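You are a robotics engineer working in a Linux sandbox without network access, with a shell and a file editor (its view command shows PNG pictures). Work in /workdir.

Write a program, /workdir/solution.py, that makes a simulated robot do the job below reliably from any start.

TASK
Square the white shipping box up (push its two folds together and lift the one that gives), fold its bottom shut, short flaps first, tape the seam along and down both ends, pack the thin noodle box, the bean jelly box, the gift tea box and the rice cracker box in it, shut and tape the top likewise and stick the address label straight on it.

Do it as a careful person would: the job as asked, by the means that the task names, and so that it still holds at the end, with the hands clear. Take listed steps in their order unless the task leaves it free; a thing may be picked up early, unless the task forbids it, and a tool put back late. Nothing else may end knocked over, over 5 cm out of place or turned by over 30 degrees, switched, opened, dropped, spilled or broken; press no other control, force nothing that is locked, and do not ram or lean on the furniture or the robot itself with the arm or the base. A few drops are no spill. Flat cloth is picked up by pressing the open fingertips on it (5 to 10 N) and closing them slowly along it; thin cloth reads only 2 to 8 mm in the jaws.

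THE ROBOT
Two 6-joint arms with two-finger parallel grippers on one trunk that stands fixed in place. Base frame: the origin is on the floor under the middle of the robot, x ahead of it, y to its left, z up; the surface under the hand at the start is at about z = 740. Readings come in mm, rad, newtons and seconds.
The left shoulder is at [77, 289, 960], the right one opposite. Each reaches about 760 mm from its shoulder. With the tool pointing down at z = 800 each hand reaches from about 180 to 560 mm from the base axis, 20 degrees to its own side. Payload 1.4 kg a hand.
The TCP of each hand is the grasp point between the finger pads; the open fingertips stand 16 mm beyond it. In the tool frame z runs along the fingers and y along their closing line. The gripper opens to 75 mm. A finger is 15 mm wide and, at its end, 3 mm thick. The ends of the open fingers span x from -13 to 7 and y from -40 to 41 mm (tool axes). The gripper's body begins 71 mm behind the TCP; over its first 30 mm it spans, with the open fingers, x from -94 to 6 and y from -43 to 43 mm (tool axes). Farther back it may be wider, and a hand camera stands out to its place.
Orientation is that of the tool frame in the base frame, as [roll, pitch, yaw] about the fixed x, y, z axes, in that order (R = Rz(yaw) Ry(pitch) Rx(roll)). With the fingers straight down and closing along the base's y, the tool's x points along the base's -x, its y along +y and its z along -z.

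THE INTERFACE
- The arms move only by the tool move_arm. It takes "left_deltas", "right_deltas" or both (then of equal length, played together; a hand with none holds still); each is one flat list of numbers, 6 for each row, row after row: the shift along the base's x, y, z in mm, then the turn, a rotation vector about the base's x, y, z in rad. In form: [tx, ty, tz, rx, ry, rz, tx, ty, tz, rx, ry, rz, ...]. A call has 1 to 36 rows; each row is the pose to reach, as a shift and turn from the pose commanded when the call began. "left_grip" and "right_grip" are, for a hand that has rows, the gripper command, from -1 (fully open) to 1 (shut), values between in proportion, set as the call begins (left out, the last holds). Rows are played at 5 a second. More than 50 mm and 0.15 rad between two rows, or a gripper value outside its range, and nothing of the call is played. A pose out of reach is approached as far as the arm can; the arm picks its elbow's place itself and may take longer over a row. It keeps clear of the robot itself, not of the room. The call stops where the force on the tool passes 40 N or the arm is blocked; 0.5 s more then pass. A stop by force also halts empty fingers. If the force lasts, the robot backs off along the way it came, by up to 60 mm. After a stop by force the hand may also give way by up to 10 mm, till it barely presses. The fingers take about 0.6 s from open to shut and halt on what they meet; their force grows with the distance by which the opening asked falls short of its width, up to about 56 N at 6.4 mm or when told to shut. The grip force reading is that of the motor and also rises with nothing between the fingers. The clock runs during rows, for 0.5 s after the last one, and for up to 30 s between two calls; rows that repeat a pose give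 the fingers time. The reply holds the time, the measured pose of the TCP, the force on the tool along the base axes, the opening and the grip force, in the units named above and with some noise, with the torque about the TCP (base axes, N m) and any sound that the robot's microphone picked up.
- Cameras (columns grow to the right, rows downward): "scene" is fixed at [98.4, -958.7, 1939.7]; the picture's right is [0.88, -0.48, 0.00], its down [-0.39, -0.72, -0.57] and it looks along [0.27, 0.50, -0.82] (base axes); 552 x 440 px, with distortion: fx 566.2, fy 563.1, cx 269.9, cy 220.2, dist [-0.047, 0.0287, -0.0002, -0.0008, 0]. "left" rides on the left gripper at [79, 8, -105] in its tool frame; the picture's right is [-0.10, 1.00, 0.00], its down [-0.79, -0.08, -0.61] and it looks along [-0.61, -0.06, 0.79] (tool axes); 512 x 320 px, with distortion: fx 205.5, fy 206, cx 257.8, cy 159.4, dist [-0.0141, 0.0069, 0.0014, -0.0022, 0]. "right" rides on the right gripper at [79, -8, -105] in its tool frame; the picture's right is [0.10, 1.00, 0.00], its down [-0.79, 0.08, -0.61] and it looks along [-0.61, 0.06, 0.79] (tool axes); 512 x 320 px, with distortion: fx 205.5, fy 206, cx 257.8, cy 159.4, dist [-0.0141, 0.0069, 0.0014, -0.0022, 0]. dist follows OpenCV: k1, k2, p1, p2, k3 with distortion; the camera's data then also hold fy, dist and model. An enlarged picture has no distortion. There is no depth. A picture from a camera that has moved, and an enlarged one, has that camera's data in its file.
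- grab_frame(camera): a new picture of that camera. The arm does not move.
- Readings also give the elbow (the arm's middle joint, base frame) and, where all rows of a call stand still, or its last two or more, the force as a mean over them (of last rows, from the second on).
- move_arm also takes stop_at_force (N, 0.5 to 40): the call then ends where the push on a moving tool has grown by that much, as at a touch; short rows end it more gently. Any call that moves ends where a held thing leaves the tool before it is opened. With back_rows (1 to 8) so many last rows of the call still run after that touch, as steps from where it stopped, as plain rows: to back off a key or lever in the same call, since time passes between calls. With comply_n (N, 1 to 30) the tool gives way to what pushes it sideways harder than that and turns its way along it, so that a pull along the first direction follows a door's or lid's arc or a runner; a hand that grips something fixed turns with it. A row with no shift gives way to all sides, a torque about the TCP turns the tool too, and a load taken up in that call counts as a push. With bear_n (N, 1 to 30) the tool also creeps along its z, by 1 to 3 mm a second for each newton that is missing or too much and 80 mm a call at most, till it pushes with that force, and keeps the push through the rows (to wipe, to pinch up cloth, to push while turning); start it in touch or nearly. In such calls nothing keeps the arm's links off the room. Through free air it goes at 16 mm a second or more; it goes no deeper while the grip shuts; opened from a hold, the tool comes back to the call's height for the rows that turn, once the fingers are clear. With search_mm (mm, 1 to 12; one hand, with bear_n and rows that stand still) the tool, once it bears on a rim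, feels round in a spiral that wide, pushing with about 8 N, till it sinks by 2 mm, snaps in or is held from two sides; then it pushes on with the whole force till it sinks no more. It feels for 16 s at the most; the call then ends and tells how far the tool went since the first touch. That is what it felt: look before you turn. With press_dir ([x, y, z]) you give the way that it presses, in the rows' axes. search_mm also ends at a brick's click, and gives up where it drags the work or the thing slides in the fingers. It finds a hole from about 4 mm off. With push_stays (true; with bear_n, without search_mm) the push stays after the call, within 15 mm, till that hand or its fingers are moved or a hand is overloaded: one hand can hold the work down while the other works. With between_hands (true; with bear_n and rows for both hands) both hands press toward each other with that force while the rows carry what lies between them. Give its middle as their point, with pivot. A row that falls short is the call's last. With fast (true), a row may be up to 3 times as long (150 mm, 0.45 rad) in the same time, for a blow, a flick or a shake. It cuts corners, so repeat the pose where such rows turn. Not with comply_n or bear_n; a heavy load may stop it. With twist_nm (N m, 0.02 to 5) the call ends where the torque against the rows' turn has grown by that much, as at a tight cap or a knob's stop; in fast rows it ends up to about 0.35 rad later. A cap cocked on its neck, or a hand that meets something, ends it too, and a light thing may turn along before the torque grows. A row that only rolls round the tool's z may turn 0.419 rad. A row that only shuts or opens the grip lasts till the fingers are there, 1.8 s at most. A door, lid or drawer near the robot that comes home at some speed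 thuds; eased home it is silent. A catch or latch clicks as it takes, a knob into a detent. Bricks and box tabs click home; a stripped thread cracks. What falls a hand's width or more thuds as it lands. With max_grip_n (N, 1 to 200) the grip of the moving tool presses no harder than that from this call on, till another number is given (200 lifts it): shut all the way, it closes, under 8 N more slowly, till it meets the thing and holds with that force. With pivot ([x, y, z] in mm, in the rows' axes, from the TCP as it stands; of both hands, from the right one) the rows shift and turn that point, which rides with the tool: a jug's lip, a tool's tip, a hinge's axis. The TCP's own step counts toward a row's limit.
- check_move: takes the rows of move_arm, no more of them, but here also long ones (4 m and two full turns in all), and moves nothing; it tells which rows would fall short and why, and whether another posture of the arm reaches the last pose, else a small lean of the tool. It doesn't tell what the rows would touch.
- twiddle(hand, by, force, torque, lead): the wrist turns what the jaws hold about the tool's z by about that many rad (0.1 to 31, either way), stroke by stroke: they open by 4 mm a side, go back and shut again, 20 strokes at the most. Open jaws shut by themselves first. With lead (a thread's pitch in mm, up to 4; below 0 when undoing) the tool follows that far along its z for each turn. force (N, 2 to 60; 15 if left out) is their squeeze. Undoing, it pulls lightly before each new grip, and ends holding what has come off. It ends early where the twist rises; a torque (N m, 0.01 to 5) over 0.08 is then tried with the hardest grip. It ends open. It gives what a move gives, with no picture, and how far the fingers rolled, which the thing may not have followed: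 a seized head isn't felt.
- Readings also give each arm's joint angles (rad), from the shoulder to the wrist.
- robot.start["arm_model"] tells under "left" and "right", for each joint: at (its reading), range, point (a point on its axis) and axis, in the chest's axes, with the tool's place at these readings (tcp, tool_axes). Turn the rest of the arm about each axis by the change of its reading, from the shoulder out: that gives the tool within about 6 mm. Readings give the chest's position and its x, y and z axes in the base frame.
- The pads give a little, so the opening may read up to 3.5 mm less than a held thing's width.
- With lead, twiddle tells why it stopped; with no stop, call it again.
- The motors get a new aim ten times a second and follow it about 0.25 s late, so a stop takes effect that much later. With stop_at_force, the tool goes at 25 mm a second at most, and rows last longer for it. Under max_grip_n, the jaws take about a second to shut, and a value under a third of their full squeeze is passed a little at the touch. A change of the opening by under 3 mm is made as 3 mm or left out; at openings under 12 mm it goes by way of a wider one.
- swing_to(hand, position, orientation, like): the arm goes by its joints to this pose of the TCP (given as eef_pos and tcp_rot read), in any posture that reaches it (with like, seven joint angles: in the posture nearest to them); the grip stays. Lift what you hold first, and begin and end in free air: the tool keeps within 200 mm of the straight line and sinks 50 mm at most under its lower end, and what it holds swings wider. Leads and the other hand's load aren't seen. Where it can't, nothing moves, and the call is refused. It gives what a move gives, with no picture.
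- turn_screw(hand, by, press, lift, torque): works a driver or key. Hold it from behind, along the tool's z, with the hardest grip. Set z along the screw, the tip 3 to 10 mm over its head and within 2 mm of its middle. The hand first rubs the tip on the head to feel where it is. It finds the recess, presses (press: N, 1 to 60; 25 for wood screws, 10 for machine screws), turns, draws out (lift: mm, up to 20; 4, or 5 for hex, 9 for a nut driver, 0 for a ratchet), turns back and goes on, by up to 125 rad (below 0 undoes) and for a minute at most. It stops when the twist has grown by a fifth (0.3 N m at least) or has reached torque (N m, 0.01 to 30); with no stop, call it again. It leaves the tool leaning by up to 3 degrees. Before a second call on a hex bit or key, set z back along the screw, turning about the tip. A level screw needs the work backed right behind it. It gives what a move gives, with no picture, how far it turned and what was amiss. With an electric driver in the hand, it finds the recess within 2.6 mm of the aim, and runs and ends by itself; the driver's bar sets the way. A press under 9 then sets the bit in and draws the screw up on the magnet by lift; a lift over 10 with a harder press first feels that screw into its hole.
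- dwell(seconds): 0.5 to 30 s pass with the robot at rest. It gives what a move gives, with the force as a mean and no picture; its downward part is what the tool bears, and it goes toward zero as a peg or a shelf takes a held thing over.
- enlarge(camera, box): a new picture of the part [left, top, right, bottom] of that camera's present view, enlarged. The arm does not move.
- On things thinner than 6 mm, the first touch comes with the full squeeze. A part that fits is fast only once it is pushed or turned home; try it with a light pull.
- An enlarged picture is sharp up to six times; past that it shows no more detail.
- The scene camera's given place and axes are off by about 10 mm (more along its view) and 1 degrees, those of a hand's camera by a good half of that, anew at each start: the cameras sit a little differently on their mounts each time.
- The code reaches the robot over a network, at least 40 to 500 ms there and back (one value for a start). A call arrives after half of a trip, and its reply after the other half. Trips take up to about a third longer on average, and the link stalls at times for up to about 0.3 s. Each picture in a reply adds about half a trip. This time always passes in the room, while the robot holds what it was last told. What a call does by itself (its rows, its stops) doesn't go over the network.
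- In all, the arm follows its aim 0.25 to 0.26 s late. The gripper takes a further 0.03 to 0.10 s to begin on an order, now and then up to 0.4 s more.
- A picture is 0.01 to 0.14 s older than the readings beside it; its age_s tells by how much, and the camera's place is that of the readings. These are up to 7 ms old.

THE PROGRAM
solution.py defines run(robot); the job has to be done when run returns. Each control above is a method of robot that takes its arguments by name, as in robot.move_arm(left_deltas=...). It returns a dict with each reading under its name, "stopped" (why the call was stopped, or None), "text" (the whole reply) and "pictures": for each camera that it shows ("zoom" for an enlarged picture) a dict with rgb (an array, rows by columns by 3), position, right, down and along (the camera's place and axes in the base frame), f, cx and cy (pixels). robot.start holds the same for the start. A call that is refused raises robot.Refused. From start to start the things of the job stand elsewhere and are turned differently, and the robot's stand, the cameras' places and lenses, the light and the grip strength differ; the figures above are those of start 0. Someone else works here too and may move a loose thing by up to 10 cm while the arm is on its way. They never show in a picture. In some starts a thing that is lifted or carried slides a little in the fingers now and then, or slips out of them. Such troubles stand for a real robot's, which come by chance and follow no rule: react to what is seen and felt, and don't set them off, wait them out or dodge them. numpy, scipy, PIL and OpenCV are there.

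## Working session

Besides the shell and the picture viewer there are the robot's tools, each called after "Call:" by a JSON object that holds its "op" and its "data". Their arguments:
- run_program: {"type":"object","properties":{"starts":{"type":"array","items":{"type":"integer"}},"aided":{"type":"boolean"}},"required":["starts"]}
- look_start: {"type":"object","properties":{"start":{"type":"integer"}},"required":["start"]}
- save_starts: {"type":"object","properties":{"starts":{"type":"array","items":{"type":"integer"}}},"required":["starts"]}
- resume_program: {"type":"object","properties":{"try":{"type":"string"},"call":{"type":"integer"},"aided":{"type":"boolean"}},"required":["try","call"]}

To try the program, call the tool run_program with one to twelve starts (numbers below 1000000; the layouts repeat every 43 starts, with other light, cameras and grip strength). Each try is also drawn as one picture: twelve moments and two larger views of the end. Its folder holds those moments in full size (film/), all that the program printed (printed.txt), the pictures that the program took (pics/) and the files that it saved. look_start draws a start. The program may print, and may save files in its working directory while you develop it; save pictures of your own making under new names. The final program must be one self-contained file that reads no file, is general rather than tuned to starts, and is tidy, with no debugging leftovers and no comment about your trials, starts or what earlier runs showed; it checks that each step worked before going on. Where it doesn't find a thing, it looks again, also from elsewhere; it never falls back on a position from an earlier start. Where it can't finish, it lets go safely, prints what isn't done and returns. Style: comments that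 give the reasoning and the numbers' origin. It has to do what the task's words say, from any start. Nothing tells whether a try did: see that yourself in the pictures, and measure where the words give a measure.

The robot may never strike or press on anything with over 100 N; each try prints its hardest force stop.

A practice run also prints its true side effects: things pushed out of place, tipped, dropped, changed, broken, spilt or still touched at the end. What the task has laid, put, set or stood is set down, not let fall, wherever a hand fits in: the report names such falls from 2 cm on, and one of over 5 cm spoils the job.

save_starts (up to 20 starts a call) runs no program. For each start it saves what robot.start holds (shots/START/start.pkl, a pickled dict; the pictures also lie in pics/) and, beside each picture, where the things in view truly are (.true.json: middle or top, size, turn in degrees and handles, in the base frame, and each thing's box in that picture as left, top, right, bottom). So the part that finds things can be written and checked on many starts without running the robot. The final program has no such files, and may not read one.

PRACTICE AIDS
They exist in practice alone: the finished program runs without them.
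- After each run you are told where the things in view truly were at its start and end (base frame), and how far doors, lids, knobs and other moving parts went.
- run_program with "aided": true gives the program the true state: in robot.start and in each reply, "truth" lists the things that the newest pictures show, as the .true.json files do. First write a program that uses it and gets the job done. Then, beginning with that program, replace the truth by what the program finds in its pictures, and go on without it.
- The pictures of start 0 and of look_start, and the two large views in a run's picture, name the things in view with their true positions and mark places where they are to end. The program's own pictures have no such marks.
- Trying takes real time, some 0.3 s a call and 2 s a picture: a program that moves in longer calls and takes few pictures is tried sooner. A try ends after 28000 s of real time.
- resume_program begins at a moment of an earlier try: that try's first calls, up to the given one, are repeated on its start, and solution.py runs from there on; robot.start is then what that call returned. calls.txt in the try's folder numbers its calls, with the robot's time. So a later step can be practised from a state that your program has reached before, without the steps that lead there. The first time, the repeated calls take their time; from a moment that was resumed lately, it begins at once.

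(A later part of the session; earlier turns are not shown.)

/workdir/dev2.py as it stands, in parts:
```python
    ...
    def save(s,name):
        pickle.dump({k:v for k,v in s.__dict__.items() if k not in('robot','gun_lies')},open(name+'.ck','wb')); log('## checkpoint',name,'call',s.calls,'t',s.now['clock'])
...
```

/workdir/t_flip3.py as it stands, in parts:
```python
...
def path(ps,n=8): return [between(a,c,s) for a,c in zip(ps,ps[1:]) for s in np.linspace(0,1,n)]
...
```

```bash
cd /workdir && cmp solution.py final_114.py && echo "solution.py is the tried file" && python3 - <<'E'
import glob,os
from PIL import Image, ImageDraw
for tag,starts in (('a',range(362,368)),('b',range(368,374))):
    W,H=440,275; S=Image.new('RGB',(W*4,H*6))
    for i,s in enumerate(starts):
        fs=sorted((int(os.path.basename(f).split('_')[0]),f) for f in glob.glob(f'runs/114_start{s}/pics/*.png')); n=dict(fs)
        pairs=[k for k,f in fs if k and 'left' in f and 'right' in n.get(k+1,'')]
        trip=[k for k in pairs if k+2 in pairs and k+4 in pairs]
        keys=sorted(n); gaps=[(b-a,a) for a,b in zip(keys,keys[1:]) if a-1 in pairs and a>400 and b in pairs and b+2 in pairs]
        packed=max(gaps)[1]-1; bottom=[k for k in trip if k<packed][-1]
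        for j,k in enumerate((bottom,bottom+1,packed,packed+1)):
            im=Image.open(n[k]).convert('RGB')
            if j!=2: im=im.crop((180,20,512,228) if j%2 else (0,40,312,235))
            im=im.resize((W,H),Image.LANCZOS); ImageDraw.Draw(im).text((4,4),f'{s} {k}',fill=(255,0,0)); S.paste(im,(j*W,i*H))
    S.save(f'v/in114{tag}.png')
E
```

```text
solution.py is the tried file
```

View /workdir/v/in114a.png

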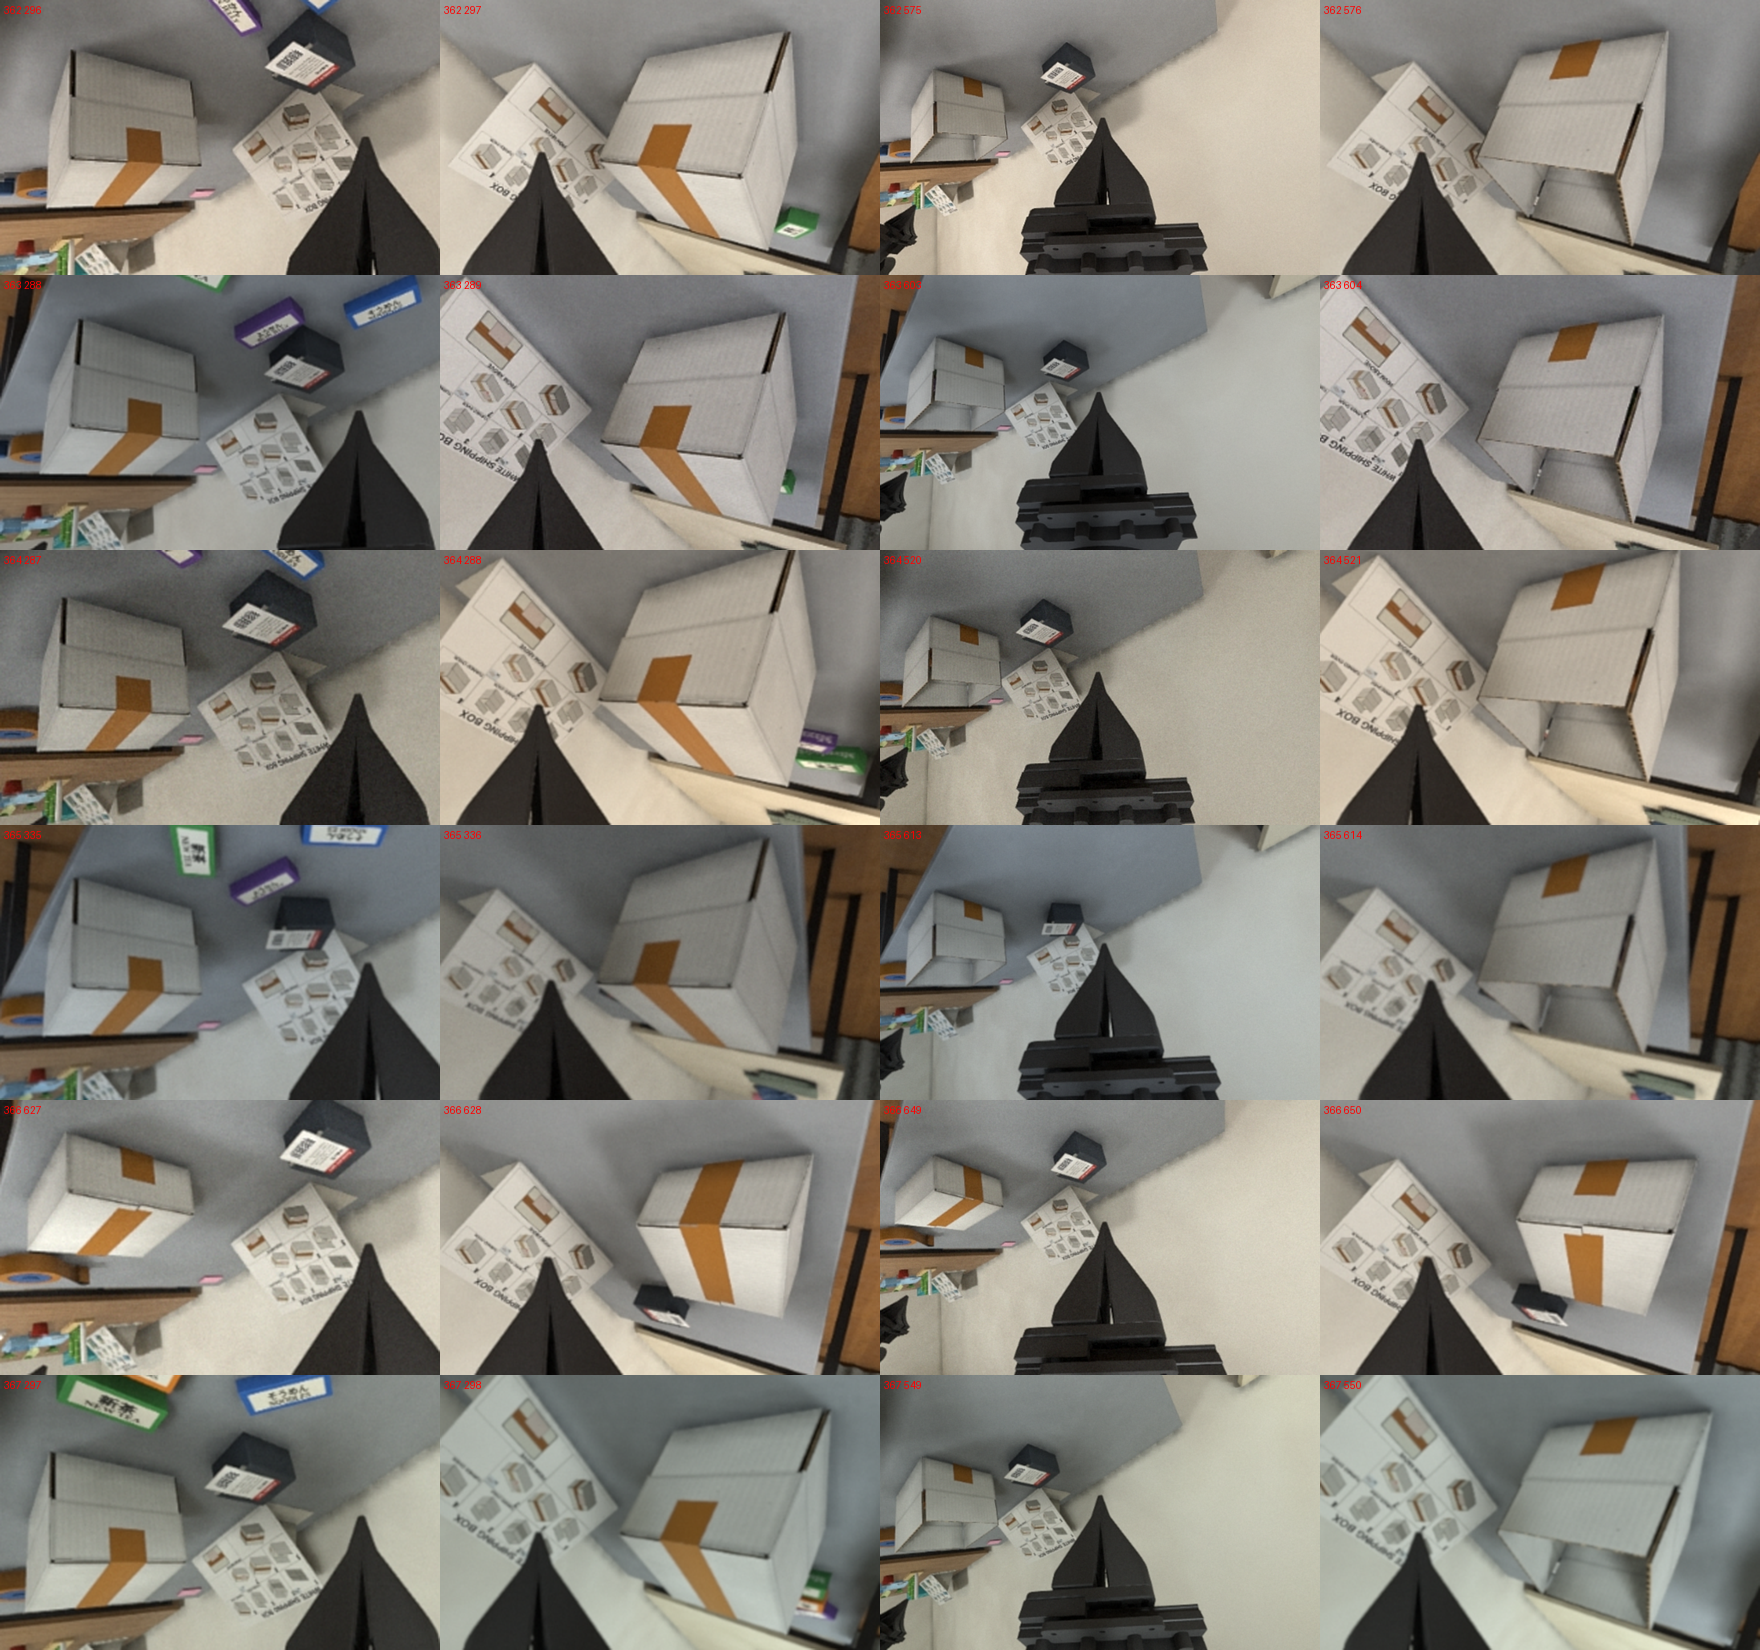

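View /workdir/v/in114b.png

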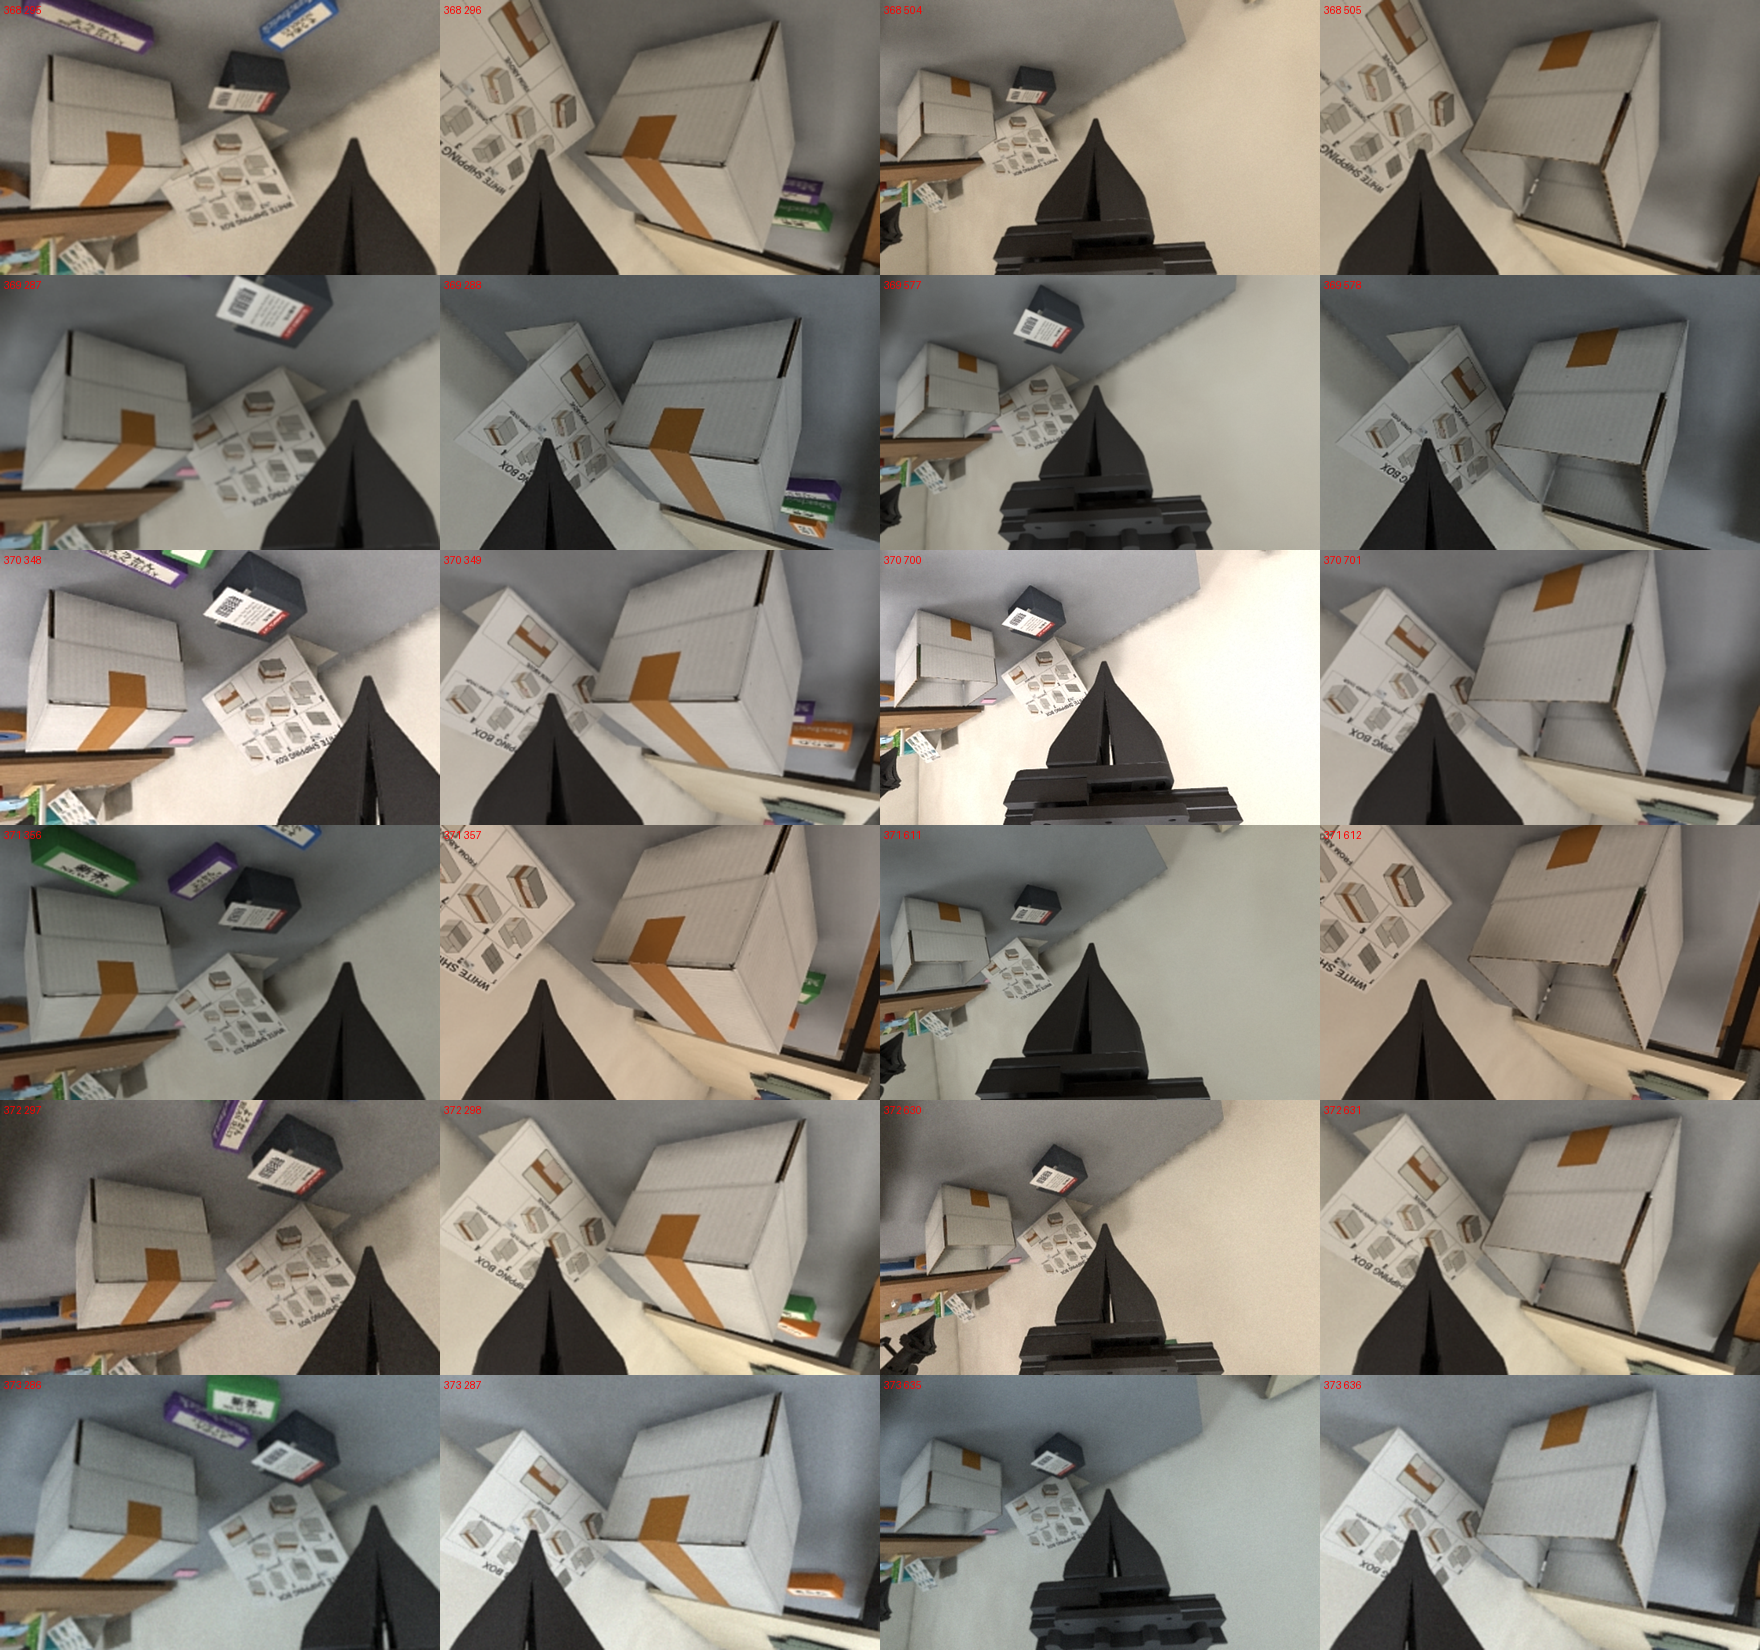

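```bash
cd /workdir && ls runs/114_start370/film | tr '\n' ' '; python3 - <<'E'
import glob,os,re
from PIL import Image, ImageDraw
W,H=400,300; S=Image.new('RGB',(W*4,H*5))
def put(f,i,j,t):
    im=Image.open(f).convert('RGB'); im.thumbnail((W,H),Image.LANCZOS); ImageDraw.Draw(im).text((4,4),t,fill=(255,0,0)); S.paste(im,(j*W,i*H))
fs=sorted((int(os.path.basename(f).split('_')[0]),f) for f in glob.glob('runs/114_start366/pics/*.png')); n=dict(fs)
pairs=[k for k,f in fs if k and 'left' in f and 'right' in n.get(k+1,'')]
k=[k for k in pairs if k+2 in pairs and k+4 in pairs and k<400][-1]
put(n[k],0,0,f'366 {k}'); put(n[k+1],0,1,f'366 {k+1}')
for i,s in enumerate((365,370,372,373)):
    for j,f in enumerate(sorted(glob.glob(f'runs/114_start{s}/film/*'))[5:9]): put(f,i+1,j,f'{s} {os.path.basename(f)}')
S.save('v/a.png')
E
```

```text
00_0s.png 01_40s.png 02_113s.png 03_170s.png 04_277s.png 05_391s.png 06_605s.png 07_841s.png 08_1041s.png 09_1217s.png 10_1498s.png 11_1733s.png 
```

View /workdir/v/a.png

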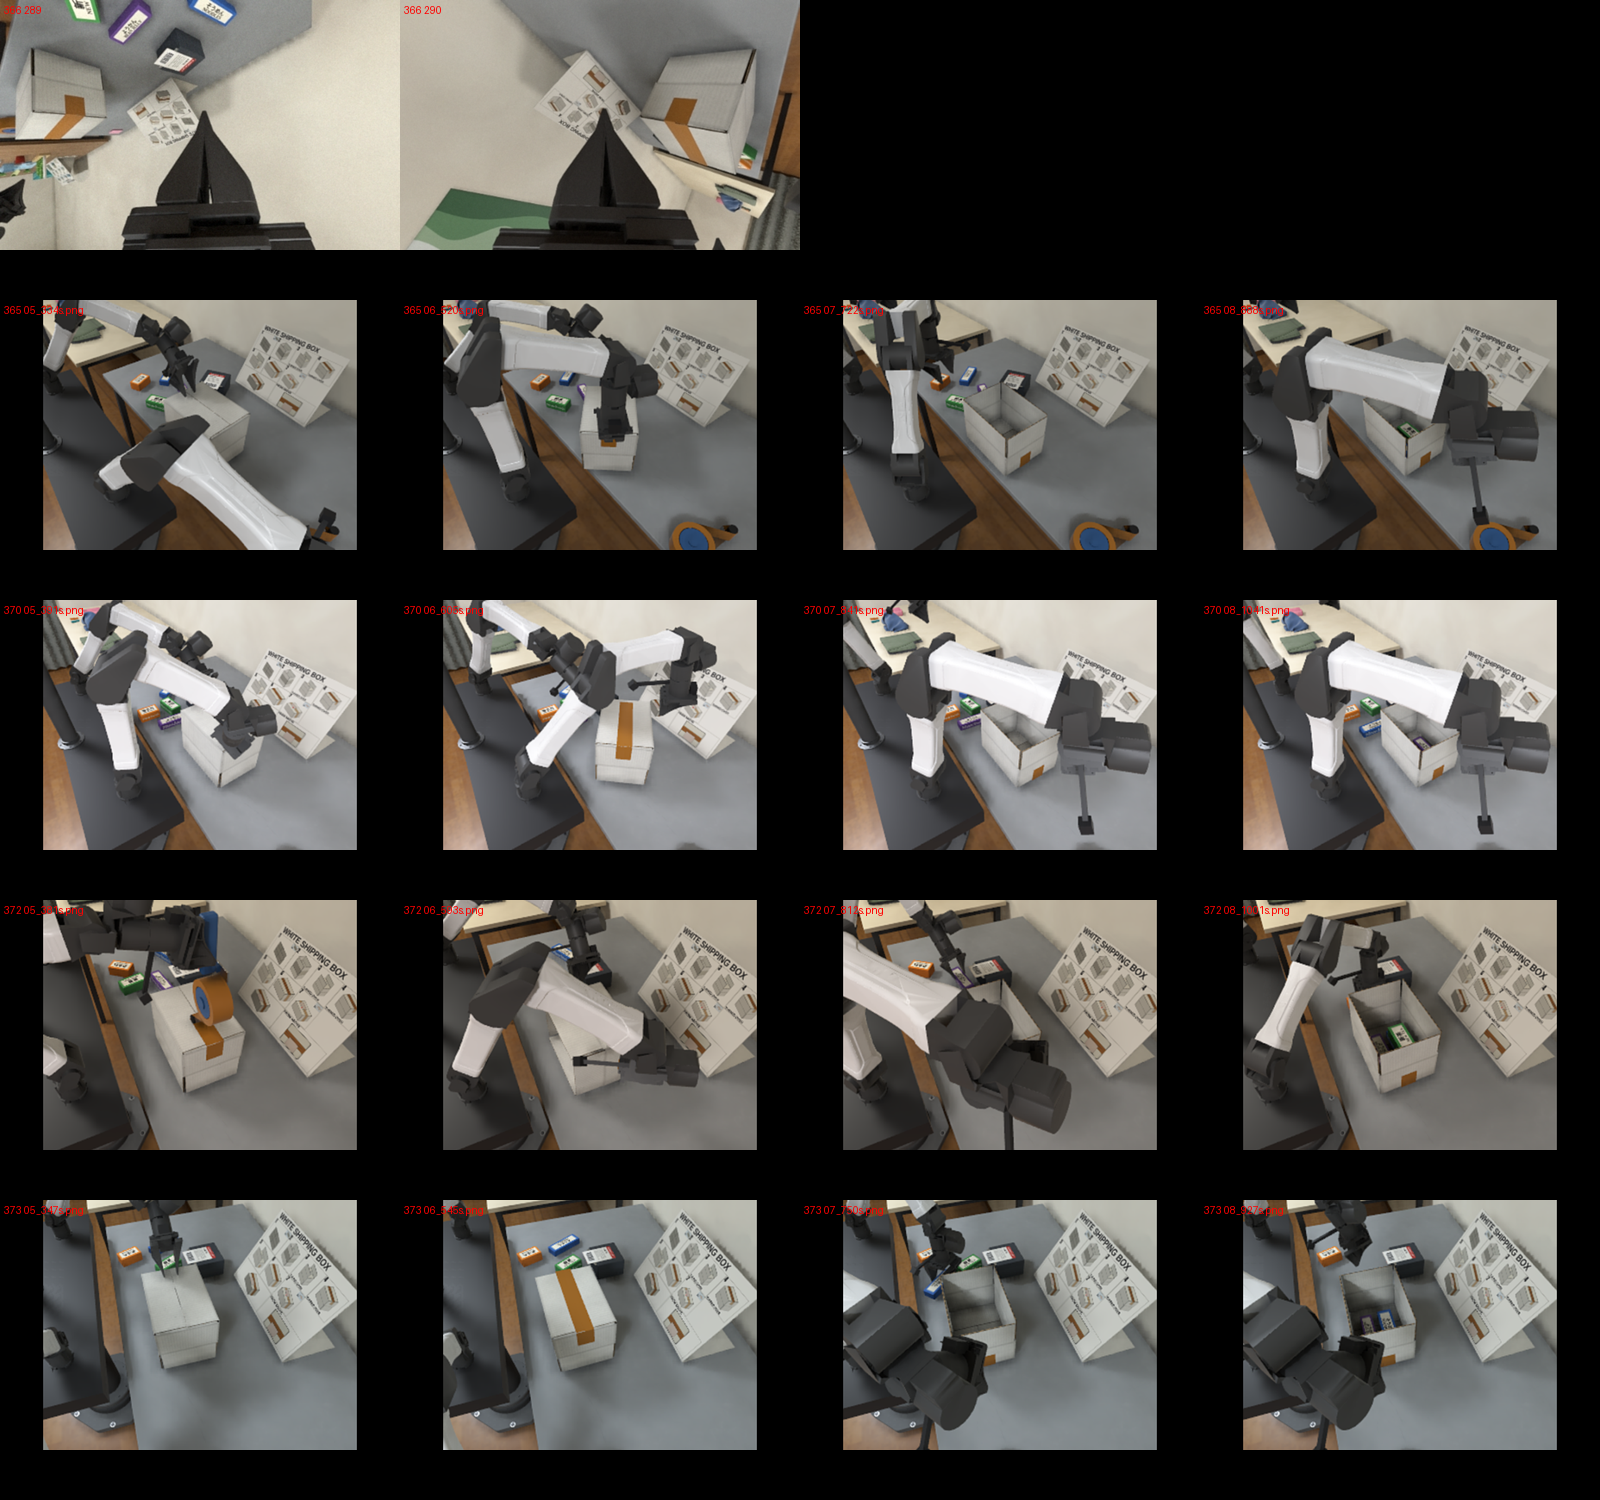

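```bash
cd /workdir; cmp solution.py final_114.py && echo final
```

```text
final
```

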